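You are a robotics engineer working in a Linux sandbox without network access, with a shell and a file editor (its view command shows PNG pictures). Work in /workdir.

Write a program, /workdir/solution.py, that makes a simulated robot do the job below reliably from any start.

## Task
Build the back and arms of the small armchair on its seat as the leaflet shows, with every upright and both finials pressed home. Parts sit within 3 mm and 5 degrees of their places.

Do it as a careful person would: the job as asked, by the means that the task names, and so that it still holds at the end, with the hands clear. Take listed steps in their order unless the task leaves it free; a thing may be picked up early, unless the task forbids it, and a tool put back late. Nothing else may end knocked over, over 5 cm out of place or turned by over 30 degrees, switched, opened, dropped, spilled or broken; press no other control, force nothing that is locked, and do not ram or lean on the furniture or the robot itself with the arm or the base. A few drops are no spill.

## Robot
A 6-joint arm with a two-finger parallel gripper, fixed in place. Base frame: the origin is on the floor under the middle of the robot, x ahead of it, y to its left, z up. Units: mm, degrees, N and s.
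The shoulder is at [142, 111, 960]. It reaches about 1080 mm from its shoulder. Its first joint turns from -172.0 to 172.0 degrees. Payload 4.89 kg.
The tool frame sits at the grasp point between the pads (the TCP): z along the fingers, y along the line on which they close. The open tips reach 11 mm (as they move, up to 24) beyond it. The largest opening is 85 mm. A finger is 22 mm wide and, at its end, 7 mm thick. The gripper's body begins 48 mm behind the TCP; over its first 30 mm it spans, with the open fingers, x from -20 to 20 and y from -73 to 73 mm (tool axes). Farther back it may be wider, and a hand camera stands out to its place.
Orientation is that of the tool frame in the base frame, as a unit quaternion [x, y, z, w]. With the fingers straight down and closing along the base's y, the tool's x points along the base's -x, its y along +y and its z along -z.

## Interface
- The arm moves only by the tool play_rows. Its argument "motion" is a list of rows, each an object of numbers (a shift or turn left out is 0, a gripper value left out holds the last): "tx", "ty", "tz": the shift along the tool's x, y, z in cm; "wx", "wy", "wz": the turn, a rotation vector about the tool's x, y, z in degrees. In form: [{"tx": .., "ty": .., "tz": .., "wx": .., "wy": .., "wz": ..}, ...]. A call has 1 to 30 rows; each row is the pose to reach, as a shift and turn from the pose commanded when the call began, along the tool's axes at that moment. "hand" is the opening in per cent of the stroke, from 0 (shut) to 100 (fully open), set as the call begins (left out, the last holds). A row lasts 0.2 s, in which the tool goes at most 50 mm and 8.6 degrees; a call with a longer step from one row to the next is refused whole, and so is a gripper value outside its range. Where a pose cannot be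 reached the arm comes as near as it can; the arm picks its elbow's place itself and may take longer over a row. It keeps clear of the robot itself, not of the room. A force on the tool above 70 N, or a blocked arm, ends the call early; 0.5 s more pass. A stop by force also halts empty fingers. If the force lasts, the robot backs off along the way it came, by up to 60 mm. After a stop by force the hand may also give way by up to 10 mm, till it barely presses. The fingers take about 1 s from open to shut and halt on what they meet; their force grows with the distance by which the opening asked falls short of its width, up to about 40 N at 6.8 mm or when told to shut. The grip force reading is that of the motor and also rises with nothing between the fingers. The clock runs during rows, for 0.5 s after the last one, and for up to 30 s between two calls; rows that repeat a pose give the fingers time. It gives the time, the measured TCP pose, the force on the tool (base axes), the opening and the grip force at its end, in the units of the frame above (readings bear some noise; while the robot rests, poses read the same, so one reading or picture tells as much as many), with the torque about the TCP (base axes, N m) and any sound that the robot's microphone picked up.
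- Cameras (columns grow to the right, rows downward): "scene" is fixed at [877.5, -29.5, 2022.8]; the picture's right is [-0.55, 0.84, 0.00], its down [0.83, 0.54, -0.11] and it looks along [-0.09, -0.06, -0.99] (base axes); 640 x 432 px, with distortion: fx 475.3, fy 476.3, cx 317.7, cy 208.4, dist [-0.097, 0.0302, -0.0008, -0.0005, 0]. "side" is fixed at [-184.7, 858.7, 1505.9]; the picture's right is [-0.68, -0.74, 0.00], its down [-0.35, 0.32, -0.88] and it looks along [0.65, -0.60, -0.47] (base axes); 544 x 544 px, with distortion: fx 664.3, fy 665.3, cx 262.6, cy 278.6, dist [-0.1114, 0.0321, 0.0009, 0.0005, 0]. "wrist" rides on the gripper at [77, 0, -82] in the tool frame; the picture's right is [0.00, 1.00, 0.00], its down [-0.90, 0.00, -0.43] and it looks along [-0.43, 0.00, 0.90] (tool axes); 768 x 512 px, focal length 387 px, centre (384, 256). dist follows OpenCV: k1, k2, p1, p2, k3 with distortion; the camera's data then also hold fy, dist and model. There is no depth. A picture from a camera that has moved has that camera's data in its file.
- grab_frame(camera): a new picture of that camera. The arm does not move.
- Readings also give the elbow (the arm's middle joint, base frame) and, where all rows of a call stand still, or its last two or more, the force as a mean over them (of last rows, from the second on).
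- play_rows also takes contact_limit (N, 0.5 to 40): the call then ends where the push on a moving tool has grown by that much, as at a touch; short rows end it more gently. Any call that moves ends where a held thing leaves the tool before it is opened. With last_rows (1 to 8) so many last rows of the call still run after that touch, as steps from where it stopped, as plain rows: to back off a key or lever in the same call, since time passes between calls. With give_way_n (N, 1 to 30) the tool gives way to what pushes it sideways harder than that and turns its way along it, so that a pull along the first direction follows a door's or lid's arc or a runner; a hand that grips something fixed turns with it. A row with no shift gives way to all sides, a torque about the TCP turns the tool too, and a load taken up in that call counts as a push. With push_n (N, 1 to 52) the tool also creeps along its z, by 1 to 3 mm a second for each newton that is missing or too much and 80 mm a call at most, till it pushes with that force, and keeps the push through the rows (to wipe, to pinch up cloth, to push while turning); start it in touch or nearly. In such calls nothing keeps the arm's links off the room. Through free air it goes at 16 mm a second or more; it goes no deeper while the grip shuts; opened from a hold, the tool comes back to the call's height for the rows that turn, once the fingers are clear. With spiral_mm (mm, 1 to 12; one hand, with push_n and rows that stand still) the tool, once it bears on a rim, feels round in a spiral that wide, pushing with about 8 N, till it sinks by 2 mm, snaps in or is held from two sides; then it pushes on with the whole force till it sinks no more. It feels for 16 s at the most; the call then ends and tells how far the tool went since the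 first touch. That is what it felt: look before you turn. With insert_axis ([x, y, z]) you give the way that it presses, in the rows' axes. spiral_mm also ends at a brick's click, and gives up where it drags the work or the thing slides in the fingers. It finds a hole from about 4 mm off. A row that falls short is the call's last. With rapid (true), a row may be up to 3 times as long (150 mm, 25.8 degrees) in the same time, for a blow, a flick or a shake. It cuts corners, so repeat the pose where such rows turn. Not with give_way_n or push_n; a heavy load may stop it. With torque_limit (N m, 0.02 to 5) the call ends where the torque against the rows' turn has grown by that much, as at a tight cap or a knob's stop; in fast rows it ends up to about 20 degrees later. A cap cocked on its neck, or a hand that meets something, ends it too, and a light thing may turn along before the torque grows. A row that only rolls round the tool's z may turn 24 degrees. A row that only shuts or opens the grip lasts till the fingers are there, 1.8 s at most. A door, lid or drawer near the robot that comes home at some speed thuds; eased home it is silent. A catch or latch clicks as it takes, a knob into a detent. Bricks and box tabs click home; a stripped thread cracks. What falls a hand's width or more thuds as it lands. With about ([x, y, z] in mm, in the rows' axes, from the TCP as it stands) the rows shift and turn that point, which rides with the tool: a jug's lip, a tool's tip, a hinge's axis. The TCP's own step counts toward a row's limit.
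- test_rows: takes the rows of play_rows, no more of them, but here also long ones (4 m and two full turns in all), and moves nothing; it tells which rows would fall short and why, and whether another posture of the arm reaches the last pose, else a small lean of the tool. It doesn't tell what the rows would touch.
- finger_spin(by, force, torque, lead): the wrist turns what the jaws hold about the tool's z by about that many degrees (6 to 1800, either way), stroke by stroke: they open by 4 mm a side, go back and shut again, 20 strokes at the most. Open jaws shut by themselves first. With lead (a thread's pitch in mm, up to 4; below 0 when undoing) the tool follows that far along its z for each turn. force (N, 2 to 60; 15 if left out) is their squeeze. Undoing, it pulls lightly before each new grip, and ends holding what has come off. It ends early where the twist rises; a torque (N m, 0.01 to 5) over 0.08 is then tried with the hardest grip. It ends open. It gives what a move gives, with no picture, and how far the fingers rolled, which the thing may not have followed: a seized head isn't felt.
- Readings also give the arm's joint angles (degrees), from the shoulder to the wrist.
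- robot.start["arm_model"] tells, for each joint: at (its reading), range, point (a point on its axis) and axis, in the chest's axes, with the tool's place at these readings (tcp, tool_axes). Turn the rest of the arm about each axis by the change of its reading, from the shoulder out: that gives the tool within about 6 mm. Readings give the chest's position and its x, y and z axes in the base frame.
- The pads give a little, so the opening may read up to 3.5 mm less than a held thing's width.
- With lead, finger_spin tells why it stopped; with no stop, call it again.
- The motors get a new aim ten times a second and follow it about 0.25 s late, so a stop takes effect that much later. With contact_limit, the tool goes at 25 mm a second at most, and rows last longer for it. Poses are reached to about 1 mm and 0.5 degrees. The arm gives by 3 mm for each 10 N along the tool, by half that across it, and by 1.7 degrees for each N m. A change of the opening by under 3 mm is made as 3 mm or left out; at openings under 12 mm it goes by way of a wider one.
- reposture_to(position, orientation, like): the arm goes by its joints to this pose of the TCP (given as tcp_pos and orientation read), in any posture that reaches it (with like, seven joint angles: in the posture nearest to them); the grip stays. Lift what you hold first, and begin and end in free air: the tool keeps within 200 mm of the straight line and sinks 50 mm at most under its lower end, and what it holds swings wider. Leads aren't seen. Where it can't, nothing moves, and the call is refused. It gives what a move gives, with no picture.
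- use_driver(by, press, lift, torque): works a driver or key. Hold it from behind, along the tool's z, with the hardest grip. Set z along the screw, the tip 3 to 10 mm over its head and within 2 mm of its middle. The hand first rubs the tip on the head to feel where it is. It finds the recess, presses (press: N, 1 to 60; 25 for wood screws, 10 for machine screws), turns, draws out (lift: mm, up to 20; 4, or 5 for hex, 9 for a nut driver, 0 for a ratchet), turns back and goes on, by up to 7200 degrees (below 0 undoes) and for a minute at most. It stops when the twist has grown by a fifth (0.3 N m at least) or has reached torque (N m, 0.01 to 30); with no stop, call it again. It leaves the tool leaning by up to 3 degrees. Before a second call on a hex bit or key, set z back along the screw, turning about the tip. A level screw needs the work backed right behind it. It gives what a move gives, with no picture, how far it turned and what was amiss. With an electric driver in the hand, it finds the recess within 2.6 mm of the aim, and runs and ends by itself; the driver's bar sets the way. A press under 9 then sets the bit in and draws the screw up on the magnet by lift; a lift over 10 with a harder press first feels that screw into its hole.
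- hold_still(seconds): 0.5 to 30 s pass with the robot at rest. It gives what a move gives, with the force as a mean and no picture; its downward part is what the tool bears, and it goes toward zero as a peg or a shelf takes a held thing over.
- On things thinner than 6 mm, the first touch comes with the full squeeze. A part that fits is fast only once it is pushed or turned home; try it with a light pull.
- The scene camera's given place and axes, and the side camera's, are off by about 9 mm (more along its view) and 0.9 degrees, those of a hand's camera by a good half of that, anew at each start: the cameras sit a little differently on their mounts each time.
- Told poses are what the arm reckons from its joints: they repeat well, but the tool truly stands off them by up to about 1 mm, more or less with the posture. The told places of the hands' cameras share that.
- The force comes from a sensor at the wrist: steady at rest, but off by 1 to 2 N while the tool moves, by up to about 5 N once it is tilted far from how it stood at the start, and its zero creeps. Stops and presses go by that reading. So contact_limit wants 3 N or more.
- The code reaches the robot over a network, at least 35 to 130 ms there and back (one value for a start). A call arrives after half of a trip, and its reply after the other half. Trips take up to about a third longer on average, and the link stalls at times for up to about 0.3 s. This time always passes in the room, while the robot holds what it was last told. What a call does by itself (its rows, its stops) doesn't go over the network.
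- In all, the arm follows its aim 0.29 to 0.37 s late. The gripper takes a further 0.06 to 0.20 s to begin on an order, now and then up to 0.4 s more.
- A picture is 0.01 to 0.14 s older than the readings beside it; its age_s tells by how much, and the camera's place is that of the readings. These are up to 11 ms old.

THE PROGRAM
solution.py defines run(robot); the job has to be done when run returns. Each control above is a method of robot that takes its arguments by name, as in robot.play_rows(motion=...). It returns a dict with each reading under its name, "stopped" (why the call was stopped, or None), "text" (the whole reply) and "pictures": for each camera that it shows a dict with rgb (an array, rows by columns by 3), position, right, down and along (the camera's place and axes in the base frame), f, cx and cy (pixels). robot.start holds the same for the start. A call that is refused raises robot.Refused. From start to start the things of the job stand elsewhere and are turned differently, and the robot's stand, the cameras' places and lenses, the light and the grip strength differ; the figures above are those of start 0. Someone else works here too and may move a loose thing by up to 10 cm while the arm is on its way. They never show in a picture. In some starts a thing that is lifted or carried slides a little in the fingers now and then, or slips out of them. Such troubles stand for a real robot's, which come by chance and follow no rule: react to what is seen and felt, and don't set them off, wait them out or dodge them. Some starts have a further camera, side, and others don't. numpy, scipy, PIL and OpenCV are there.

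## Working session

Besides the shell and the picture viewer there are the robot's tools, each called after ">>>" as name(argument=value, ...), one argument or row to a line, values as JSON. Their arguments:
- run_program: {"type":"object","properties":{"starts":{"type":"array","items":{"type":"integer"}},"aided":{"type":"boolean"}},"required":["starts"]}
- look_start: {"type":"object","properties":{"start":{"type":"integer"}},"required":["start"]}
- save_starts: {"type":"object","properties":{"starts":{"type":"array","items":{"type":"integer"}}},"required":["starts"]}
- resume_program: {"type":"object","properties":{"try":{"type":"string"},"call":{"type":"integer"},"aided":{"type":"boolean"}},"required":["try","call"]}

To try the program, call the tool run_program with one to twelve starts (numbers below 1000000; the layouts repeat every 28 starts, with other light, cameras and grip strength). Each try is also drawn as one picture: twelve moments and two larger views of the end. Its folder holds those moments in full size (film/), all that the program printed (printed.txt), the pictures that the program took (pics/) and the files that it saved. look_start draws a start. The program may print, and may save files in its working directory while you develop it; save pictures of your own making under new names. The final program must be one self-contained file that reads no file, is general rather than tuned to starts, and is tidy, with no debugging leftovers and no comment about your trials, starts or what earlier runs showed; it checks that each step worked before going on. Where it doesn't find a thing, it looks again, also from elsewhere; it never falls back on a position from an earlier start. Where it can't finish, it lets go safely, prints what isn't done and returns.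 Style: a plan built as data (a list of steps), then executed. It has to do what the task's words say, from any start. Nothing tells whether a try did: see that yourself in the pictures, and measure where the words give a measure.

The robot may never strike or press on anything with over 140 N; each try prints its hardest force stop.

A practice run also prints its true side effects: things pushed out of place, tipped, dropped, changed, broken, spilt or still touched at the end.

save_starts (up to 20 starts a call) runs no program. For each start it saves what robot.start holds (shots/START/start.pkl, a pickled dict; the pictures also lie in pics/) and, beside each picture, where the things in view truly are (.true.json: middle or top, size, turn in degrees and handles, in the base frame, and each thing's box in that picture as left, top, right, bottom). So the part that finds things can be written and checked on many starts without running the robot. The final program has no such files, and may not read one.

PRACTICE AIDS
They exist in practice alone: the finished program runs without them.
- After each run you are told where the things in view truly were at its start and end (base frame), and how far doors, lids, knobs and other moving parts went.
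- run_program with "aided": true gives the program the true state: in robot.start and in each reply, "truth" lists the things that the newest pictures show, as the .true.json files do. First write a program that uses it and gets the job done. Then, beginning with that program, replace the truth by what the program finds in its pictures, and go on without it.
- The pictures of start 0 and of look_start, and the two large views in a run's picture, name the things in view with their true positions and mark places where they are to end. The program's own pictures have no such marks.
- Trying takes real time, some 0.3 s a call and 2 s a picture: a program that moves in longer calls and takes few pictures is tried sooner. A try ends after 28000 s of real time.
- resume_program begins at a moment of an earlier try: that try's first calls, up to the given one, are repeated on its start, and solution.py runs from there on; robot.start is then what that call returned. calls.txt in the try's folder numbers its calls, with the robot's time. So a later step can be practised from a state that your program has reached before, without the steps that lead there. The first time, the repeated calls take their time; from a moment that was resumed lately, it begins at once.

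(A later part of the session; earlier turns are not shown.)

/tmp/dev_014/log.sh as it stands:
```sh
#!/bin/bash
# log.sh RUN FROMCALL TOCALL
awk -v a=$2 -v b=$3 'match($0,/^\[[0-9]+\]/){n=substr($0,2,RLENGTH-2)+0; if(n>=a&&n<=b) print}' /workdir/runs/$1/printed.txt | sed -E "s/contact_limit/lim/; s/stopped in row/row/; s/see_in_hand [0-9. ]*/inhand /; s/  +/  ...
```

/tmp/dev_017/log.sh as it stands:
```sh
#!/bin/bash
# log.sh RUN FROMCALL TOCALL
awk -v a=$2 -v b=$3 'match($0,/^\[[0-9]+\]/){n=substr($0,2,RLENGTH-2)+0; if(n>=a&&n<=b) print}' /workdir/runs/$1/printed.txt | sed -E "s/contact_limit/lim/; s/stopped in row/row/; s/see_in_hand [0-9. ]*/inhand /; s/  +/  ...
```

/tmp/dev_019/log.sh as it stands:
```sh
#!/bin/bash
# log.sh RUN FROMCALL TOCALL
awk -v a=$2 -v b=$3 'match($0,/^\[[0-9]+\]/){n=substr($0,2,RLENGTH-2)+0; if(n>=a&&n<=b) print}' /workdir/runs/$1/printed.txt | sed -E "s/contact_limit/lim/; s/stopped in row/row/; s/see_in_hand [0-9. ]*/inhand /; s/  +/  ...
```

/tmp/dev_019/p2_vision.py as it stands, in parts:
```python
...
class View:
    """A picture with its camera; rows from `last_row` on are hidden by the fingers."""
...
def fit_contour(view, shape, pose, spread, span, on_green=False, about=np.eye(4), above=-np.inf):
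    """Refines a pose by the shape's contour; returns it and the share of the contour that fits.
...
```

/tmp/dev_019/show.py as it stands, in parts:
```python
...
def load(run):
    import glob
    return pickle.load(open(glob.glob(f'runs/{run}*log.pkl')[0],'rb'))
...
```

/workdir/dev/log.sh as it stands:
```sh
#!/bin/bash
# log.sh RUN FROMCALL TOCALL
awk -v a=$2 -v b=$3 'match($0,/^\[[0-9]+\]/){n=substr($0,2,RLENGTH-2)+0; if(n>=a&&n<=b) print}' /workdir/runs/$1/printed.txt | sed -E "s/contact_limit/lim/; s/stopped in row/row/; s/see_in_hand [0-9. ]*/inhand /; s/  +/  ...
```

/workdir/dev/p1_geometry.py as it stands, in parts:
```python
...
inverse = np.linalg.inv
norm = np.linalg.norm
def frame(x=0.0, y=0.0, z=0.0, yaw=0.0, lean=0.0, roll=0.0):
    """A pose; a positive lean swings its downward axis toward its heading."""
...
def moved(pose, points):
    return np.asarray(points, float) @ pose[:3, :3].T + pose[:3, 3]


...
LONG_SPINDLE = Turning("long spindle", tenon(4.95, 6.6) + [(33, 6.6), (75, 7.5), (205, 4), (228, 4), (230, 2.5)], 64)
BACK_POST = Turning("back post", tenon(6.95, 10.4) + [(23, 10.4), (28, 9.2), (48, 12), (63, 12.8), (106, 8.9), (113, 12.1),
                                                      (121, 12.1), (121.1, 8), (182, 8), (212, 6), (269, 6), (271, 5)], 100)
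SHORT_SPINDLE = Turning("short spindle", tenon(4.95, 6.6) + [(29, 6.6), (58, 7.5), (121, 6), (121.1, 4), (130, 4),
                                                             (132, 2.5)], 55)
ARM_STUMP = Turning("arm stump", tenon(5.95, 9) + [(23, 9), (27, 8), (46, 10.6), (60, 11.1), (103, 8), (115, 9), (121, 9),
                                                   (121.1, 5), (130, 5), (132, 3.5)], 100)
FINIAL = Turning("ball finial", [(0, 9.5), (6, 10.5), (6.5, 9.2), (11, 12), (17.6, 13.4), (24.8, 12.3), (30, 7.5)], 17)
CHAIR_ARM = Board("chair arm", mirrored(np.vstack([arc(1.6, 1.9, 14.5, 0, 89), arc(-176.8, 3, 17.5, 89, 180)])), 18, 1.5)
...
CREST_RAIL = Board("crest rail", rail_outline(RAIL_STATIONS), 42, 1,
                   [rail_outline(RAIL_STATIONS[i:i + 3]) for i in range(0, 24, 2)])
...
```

```bash
cd /workdir; dev/log.sh 023_start49 250 285 200 | grep -v " find " | sed 's/: the force on the tool changed.*got//'; echo; dev/log.sh 023_start31 440 474 200 | grep -v " find "
```

```text
[250] fit#23 confirm back post moved [1. -0.3 0. 0. 0. 0.] share 0.97 yaw 8.7 true-fit [-0.2 -0.3 -0.1] yaw -91.0 tilt 0
[252] set_gap<take<fetch hand: 0.0 [941.1 134.4 855.5] F [-1.8 -0.4 -0.9] M0.32 gap 23.6 35.2 
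[253] shift<lift<take lim: 6 [941.4 133.7 900.7] F [-1.7 -0.5 -1.8] M0.31 gap 23.6 34.7 
[256] glide<travel<enter [756. -199.9 949.] F [-1.4 1.2 2.] M0.36 gap 16.8 28.1 
[257] glide<travel<enter [872.7 -233.9 948.8] F [-1.9 0. -0.9] M0.31 gap 10.0 30.5 
[258] glide<travel<enter lim: 8 [872.8 -233.9 948.3] F [-1.8 0. -0.8] M0.30 gap 10.0 30.9 row 2: touch 
[258] TROUBLE the hand was row 2 in glide<travel<enter
[259] set_gap<free_hand hand: 0.0 [872.8 -233.9 948.3] F [-2.4 0. -1.] M0.38 gap 10.0 31.0 
[260] TROUBLE the back post doesnt sit right in the fingers in see_in_hand<outer<free_hand
[260] fit#24 inhand back post moved [-17.5 -0.1 1.5 -0. 10. 0.] share 0.36 yaw -10.0 true-fit [-43.6 8.2 -78.5] yaw -146.0 tilt 7
[261] shift<lift<set_back lim: 6 [872.8 -233.9 949.2] F [-2.2 -0.1 -1.4] M0.36 gap 10.0 30.6 
[269] shift<put_down<set_back lim: 5 [942.6 425. 765.6] F [-2.4 -0. -1.4] M0.37 gap 10.0 30.5 
[270] shift<put_down<set_back lim: 5 [942.6 425. 763.2] F [-2.2 0.1 -0.5] M0.35 gap 10.0 30.5 row 6: touch 
[271] set_gap<let_go<put_down hand: 42.4 [942.6 425. 763.2] F [-2.3 0.2 -1.1] M0.37 gap 36.4 0.0 

[442] fit#46 locate 1.00 0.56 chair arm moved [0.4 0.2 0. 0. 0. 0.] share 1.00 yaw 19.5 true-fit [-0.3 0.2 -0.2] yaw -71.0 tilt 0
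[443] set_gap<take<fetch hand: 60.0 [665.7 -555.6 980.7] F [-1.1 1.1 0.4] M0.20 gap 51.2 0.1 
[445] fit#47 confirm chair arm moved [-0.5 -0.1 0. 0. 0. -0.] share 1.00 yaw 19.5 true-fit [0.1 0.5 -0.2] yaw -71.0 tilt 0
[447] set_gap<take<fetch hand: 0.0 [691.7 -620.2 764.7] F [-0.4 0.1 1.1] M0.05 gap 39.3 41.1 
[448] shift<lift<take lim: 6 [691.5 -620. 809.] F [-1.1 -0.1 -0.7] M0.16 gap 39.3 40.5 
[455] fit#48 inhand chair arm moved [-2.6 -0.1 -3.8 -0. 1.7 0.1] share 0.89 yaw 0.5 true-fit [0.3 0.2 -2.2] yaw -90.0 tilt 4
[456] glide<settle<bring lim: 8 [624.2 69.9 1047.1] F [-2.2 0.6 0.8] M0.13 gap 38.8 40.5 
[457] shift<slip_over lim: 5 [624. 69.5 1032.5] F [-1.7 0.1 0.7] M0.10 gap 38.8 40.3 
[458] fit#49 inhand chair arm moved [-0.6 -0.1 -7.3 0. 3.4 0.1] share 0.67 yaw 0.0 true-fit [-2.5 0. -3.9] yaw -90.0 tilt 6
[459] level -16.4
[461] shift<feel_down<_feel2 lim: 5 [623.2 70.1 985.6] F [-3.3 -0. 1.2] M0.19 gap 38.8 40.2 
[462] shift<feel_down<_feel2 lim: 5 [622.8 69.4 945.2] F [-1.1 0. 1.2] M0.15 gap 38.8 40.6 
[463] shift<feel_down<_feel2 lim: 5 [622.6 69.5 910.7] F [-1.7 -0.4 1.2] M0.07 gap 38.8 40.4 row 27: touch 
[463] left 19.0
[464] fit#50 inhand chair arm moved [-1.3 -0. -16.8 -0. 0.4 0.] share 0.60 yaw 0.0 true-fit [-4.8 1.1 28.1] yaw -90.0 tilt 21
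[467] level -147.8
[470] shift<feel_down<_feel2 lim: 5 [626. 70.3 911.2] F [-1.9 0.1 0.9] M0.03 gap 38.8 39.8 row 5: touch 
[470] left 2.5
[471] set_gap<let_go hand: 60.0 [626.2 70.3 911.5] F [-0.9 0.2 0.4] M0.05 gap 51.2 0.0 
[473] fit#51 thread chair arm moved [-0.9 0.1 0. 0. 0. 0.1] share 0.45 yaw 0.3 true-fit [-5.5 0.4 31.8] yaw -90.0 tilt 21
[473] TROUBLE the chair arm doesnt show in its place in thread<_carry2<run
```

```bash
cd /workdir; cat dev/multi.py | head -40; python dev/multi.py 023_start31:48 023_start31:49 023_start31:50 023_start31:51
```

```text
"""multi.py [cX0,Y0,X1,Y1,ZOOM] RUN:i RUN:i ..."""
import sys; a=sys.argv[1:]; __name__='x'; exec(open('dev/show.py').read())
crop,zoom=None,1
if a[0].startswith('c'): *crop,zoom=map(int,a[0][1:].split(',')); a=a[1:]
sheet([tile(load(x.split(':')[0]+'/')[int(x.split(':')[1])],crop,zoom) for x in a],3 if not crop else max(1,1800//((crop[2]-crop[0])*zoom)))
```

View /workdir/pics/show.png

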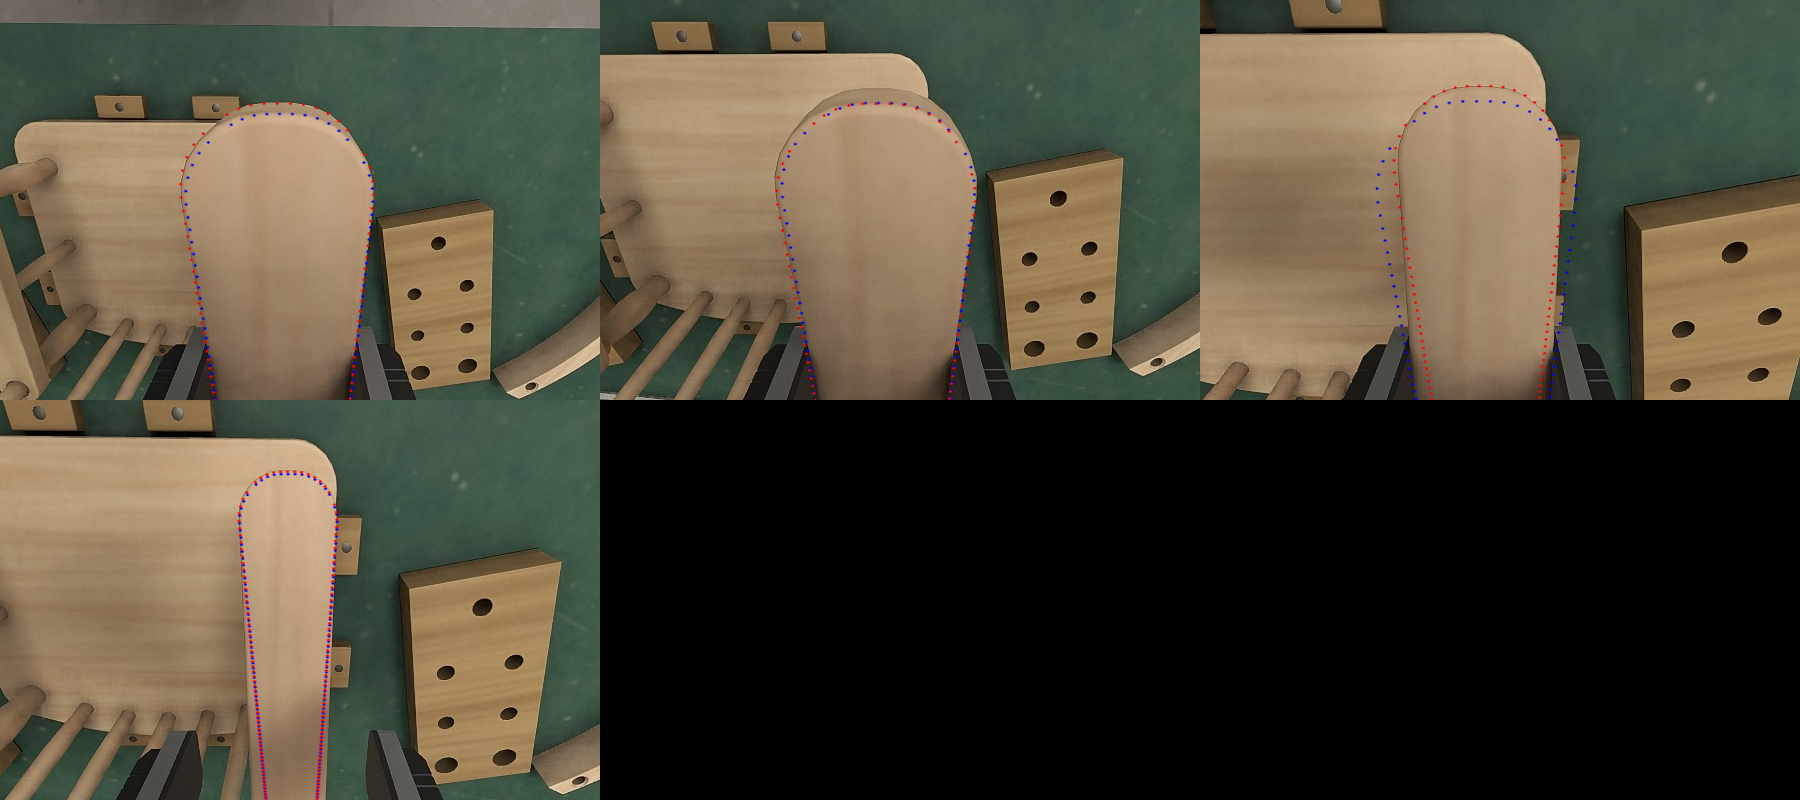

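```bash
cd /workdir; cat dev/show.py | head -30; cat > dev/t_inhand.py <<'E'
import sys,glob,pickle,time
for n in ('p1_geometry','p2_vision'): exec(open(f'dev/{n}.py').read())
np.set_printoptions(suppress=True,linewidth=200,precision=1)
SH={s.name:s for s in (LONG_SPINDLE, BACK_POST, SHORT_SPINDLE, ARM_STUMP, FINIAL, CHAIR_ARM, CREST_RAIL)}
def view_of(r):
    v=View.__new__(View); v.told,v.pose,v.focus,v.centre,v.size=r['told'],r['cam'],r['f'],r['c'],r['size']; v.distortion=np.zeros(5)
    v.rgb=cv2.imdecode(r['jpg'],1)[...,::-1].astype(np.float32); return v
def records(pat,names):
    for f in sorted(glob.glob(f'runs/{pat}/log.pkl')):
        for i,r in enumerate(pickle.load(open(f,'rb'))):
            if r['who'].startswith('see_in_hand') and r['shape'] in names and r['truth']:
                T=r['truth']; T=T['things'] if isinstance(T,dict) else T
                sh=SH[r['shape']]; mid=np.r_[(sh.points.max(0)+sh.points.min(0))[:2]/2,sh.height/2]
                c=[x for x in T if sh.name in x['name']]
                if c: yield f[5:-8]+f':{i}',r,sh,mid,min(c,key=lambda x:norm(np.array(x['centre'])-moved(r['out'],mid)))
def tilt(p): return np.degrees(np.arccos(min(1,p[2,2])))
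E
cat > /tmp/e1.py <<'E'
exec(open('dev/t_inhand.py').read())
def new(view,sh,place,hinge,ps,ss):
    along, turn = {CHAIR_ARM: (2, 0.3), CREST_RAIL: (0.5, 0.7)}[sh]
    def fit(slide,pitch):
        guess = place @ hinge @ frame(z=-slide, lean=pitch) @ inverse(hinge)
        pose, share = fit_contour(view, sh, guess, [along,0.5,ss,0.3,ps,turn], 10, about=hinge)
        return share-abs(pitch)/300-slide/200, pose
    best=fit(0,0)
    if best[0]<0.9: best=max((fit(*s) for s in product((0,5,10,15,20),(0,-4,4,-8,8,-12,12,-17,17,-23,23))),key=lambda f:f[0])
    return best
E0=[];E1=[]
for name,r,sh,mid,t in records(sys.argv[1],[sys.argv[2]]):
    v=view_of(r); tcp=moved(inverse(r['pose']),r['tool']@np.array([0,0,15,1.])[:4][:4].T[:4][None][0][:4])[:3] if False else moved(inverse(r['pose'])@r['tool'],[0,0,15.])
    hinge=frame(*tcp[:2],13) if sh is CHAIR_ARM else frame(*tcp[:2],22,90+np.degrees(np.arctan(tcp[1]/277)))
    sc,p=new(v,sh,r['pose'],hinge,float(sys.argv[3]),float(sys.argv[4]))
    e=[np.r_[np.array(t['centre'])-moved(q,mid),t['tilt']-tilt(q)] for q in (r['out'],p)]
    E0.append(e[0]);E1.append(e[1])
    if max(np.abs(e[0]).max(),np.abs(e[1]).max())>2.2: print(name,'old %.2f'%r['share'],e[0],'new %.2f'%sc,e[1],'tilt',t['tilt'])
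for E in (E0,E1): print(len(E),np.median(E,0),np.median(np.abs(E),0),np.percentile(np.abs(E),90,axis=0))
E
python /tmp/e1.py '0[12][379]_*' 'chair arm' 3 2.5
```

```text
"""show.py RUN i j k ... : overlays of logged fits"""
import pickle,sys
exec(open('dev/p1_geometry.py').read()+open('dev/p2_vision.py').read()+open('dev/p3_motion.py').read())
SH={s.name:s for s in (LONG_SPINDLE,BACK_POST,SHORT_SPINDLE,ARM_STUMP,FINIAL,CHAIR_ARM,CREST_RAIL,TALL_RACK,SHORT_RACK,SEAT)}
def load(run):
    import glob
    return pickle.load(open(glob.glob(f'runs/{run}*log.pkl')[0],'rb'))
def view_of(e):
    v=View.__new__(View); v.told=e['told']; v.pose=e['cam']; v.focus=e['f']; v.centre=e['c']; v.size=e['size']; v.distortion=np.zeros(5)
    v.rgb=cv2.imdecode(e['jpg'],1)[...,::-1].astype(np.float32); return v
def tile(e,crop=None,zoom=1,poses=None):
    v=view_of(e); img=v.rgb.astype(np.uint8)
    x0,y0,x1,y1=crop or (84,0,684,400)
    img=cv2.resize(img[y0:y1,x0:x1],None,fx=zoom,fy=zoom,interpolation=cv2.INTER_CUBIC)
    for pose,c in poses or ((e['pose'],(0,0,255)),(e['out'],(255,0,0))):
        pts,_=SH[e['shape']].silhouette(moved(inverse(pose),v.eye))
        for p in (v.project(moved(pose,pts))-[x0,y0]+0.5)*zoom-0.5:
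            if abs(p).max()<5000: cv2.circle(img,tuple(np.round(p*16).astype(int)),12,c,-1,cv2.LINE_AA,4)
    return img
def sheet(tiles,n=3,name='pics/show.png'):
    tiles=list(tiles); n=min(n,len(tiles))
    while len(tiles)%n: tiles.append(tiles[0]*0)
    cv2.imwrite(name,np.vstack([np.hstack(tiles[k:k+n]) for k in range(0,len(tiles),n)])[...,::-1])
if __name__=='__main__':
    L=load(sys.argv[1]); a=sys.argv[2:]; crop=None; zoom=1
    if a[0].startswith('c'): *crop,zoom=map(int,a[0][1:].split(',')); a=a[1:]
    sheet([tile(L[int(i)],crop,zoom) for i in a],3 if not crop else max(1,1800//((crop[2]-crop[0])*zoom)))
017_start0:40 old 0.85 [ 2.2  1.6 -0.5 -0.1] new 0.95 [ 0.9  1.6  0.5 -0.5] tilt 0
017_start12:40 old 0.90 [ 2.3  0.8 -0.8 -0.8] new 0.91 [ 1.1  0.9 -0.9 -0.4] tilt 0
017_start12:45 old 0.81 [ 2.8  1.7  0.  -0.7] new 0.98 [ 1.3  1.7 -0.2 -0.4] tilt 0
017_start14:41 old 0.73 [ 0.8 -0.4  0.2 -0.2] new 0.91 [-0.8 -0.4 -3.9 -3.7] tilt 0
017_start16:41 old 0.84 [2.4 0.9 0.  0.1] new 0.95 [ 1.4  0.8 -1.   0.9] tilt 1
017_start16:47 old 0.80 [ 1.8 -0.3  1.8 -3. ] new 1.00 [ 0.9 -0.2 -0.4 -0.2] tilt 0
017_start16:49 old 0.80 [1.6 0.7 1.1 2.3] new 0.97 [0.8 0.7 1.1 1.4] tilt 3
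017_start18:42 old 0.78 [2.5 0.3 0.2 0.7] new 0.97 [1.3 0.3 1.  0.3] tilt 1
017_start19:45 old 0.66 [ 1.8  0.   1.5 -3. ] new 0.95 [ 0.4 -0.5 -0.4 -0.3] tilt 0
017_start4:52 old 0.82 [ 2.4 -0.1 -1.5  0.5] new 1.00 [ 0.9 -0.1 -1.1  0.2] tilt 2
017_start8:45 old 0.69 [ 1.9 -0.6 -2.4 -2.5] new 1.00 [ 0.5 -0.8  0.  -0.1] tilt 0
019_start24:42 old 0.78 [-1.  -0.1 -1.1 -0.1] new 0.89 [-1.  -0.  -2.6 -1.1] tilt 0
019_start24:43 old 0.89 [-1.5 -0.  -1.  -0.3] new 0.91 [-1.4 -0.  -4.2 -2.1] tilt 0
019_start25:41 old 0.85 [ 0.3 -0.5 -3.9  3.5] new 0.93 [ 0.3 -0.5 -2.2  2.1] tilt 5
019_start25:42 old 0.92 [-0.2 -0.4 -3.6  2.2] new 0.95 [-0.3 -0.4 -2.   0.9] tilt 3
019_start25:50 old 0.88 [-0.6  0.7 -3.   2.8] new 0.97 [-0.6  0.7 -2.4  1.6] tilt 5
019_start25:51 old 0.93 [-0.2  0.3 -2.4  1.2] new 0.95 [-0.2  0.3 -1.5  0.5] tilt 2
019_start26:43 old 0.87 [ 0.8 -1.6 -1.6 -0.3] new 0.87 [ 1.  -1.6  4.2 -4. ] tilt 0
023_start31:43 old 1.00 [ 0.3  0.6  2.9 -1.5] new 1.00 [ 0.4  0.6  1.6 -1. ] tilt 0
023_start31:48 old 0.89 [ 0.3  0.2 -2.2  1.9] new 1.00 [ 0.3  0.2 -1.2  0.9] tilt 4
023_start31:49 old 0.67 [-2.5  0.  -3.9  2.7] new 0.71 [-2.5  0.  -2.5  1.9] tilt 6
023_start31:50 old 0.60 [-4.8  1.1 28.1 20.7] new 0.92 [ 0.2  1.2 -0.6 -0.8] tilt 21
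023_start35:49 old 0.85 [-0.3 -0.  -4.5  2.8] new 0.92 [ 0.2  0.  -2.   0.8] tilt 4
023_start35:54 old 0.92 [ 1.2  0.1 -3.1  2.8] new 0.97 [ 1.2  0.2  2.  -1.1] tilt 4
023_start38:42 old 0.98 [-0.5 -0.7  3.8 -1.6] new 0.96 [-0.4 -0.7  3.4 -2. ] tilt 0
023_start44:52 old 0.97 [-0.2  2.2 -1.3 -0.3] new 0.96 [-0.2  2.2 -3.2 -1.2] tilt 0
023_start44:53 old 1.00 [-0.5  2.4 -1.9 -0.3] new 1.00 [-0.5  2.4 -1.9 -0.3] tilt 0
112 [ 0.8 -0.  -0.3 -0.2] [0.9 0.4 0.5 0.4] [2.  1.4 2.2 1.9]
112 [ 0.6  0.   0.2 -0.4] [0.7 0.4 0.8 0.5] [1.4 1.4 2.  1.1]
```

```bash
cd /workdir; for a in "3 1" "5 1.5"; do python /tmp/e1.py '0[12][379]_*' 'chair arm' $a | awk '/^112/ || /start14:41|24:43|26:43|31:49|31:50|25:41|38:42|35:49/' & done; wait; python dev/multi.py c230,60,560,300,2 017_start14:41 019_start24:43 019_start26:43 023_start31:49
```

```text
019_start24:43 old 0.89 [-1.5 -0.  -1.  -0.3] new 0.90 [-0.6 -0.1  3.9 -3.4] tilt 0
019_start25:41 old 0.85 [ 0.3 -0.5 -3.9  3.5] new 0.95 [ 0.3 -0.5 -1.7  1.6] tilt 5
019_start26:43 old 0.87 [ 0.8 -1.6 -1.6 -0.3] new 0.85 [ 1.  -1.7  5.2 -4.4] tilt 0
023_start31:49 old 0.67 [-2.5  0.  -3.9  2.7] new 0.92 [ 0.6 -0.2  1.   0. ] tilt 6
023_start31:50 old 0.60 [-4.8  1.1 28.1 20.7] new 0.94 [-0.8  1.2  1.7  1.3] tilt 21
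023_start35:49 old 0.85 [-0.3 -0.  -4.5  2.8] new 0.97 [ 0.2 -0.   1.5 -1.5] tilt 4
023_start38:42 old 0.98 [-0.5 -0.7  3.8 -1.6] new 0.96 [-0.4 -0.7  1.6 -0.7] tilt 0
112 [ 0.8 -0.  -0.3 -0.2] [0.9 0.4 0.5 0.4] [2.  1.4 2.2 1.9]
112 [ 0.6 -0.   0.1 -0.3] [0.7 0.4 0.7 0.5] [1.3 1.4 1.7 1. ]
017_start14:41 old 0.73 [ 0.8 -0.4  0.2 -0.2] new 0.88 [-0.5 -0.4  5.  -1.4] tilt 0
019_start25:41 old 0.85 [ 0.3 -0.5 -3.9  3.5] new 0.90 [ 0.3 -0.5 -3.1  2.7] tilt 5
023_start31:49 old 0.67 [-2.5  0.  -3.9  2.7] new 0.77 [-0.4 -0.  -7.   5.8] tilt 6
023_start31:50 old 0.60 [-4.8  1.1 28.1 20.7] new 0.92 [-0.8  1.2  1.7  1.3] tilt 21
023_start35:49 old 0.85 [-0.3 -0.  -4.5  2.8] new 0.97 [ 0.2 -0.   1.8 -1.5] tilt 4
023_start38:42 old 0.98 [-0.5 -0.7  3.8 -1.6] new 0.94 [-0.4 -0.6  1.5 -0.8] tilt 0
112 [ 0.8 -0.  -0.3 -0.2] [0.9 0.4 0.5 0.4] [2.  1.4 2.2 1.9]
112 [ 0.6 -0.  -0.1 -0.3] [0.7 0.4 0.5 0.4] [1.4 1.4 2.  1.4]
```

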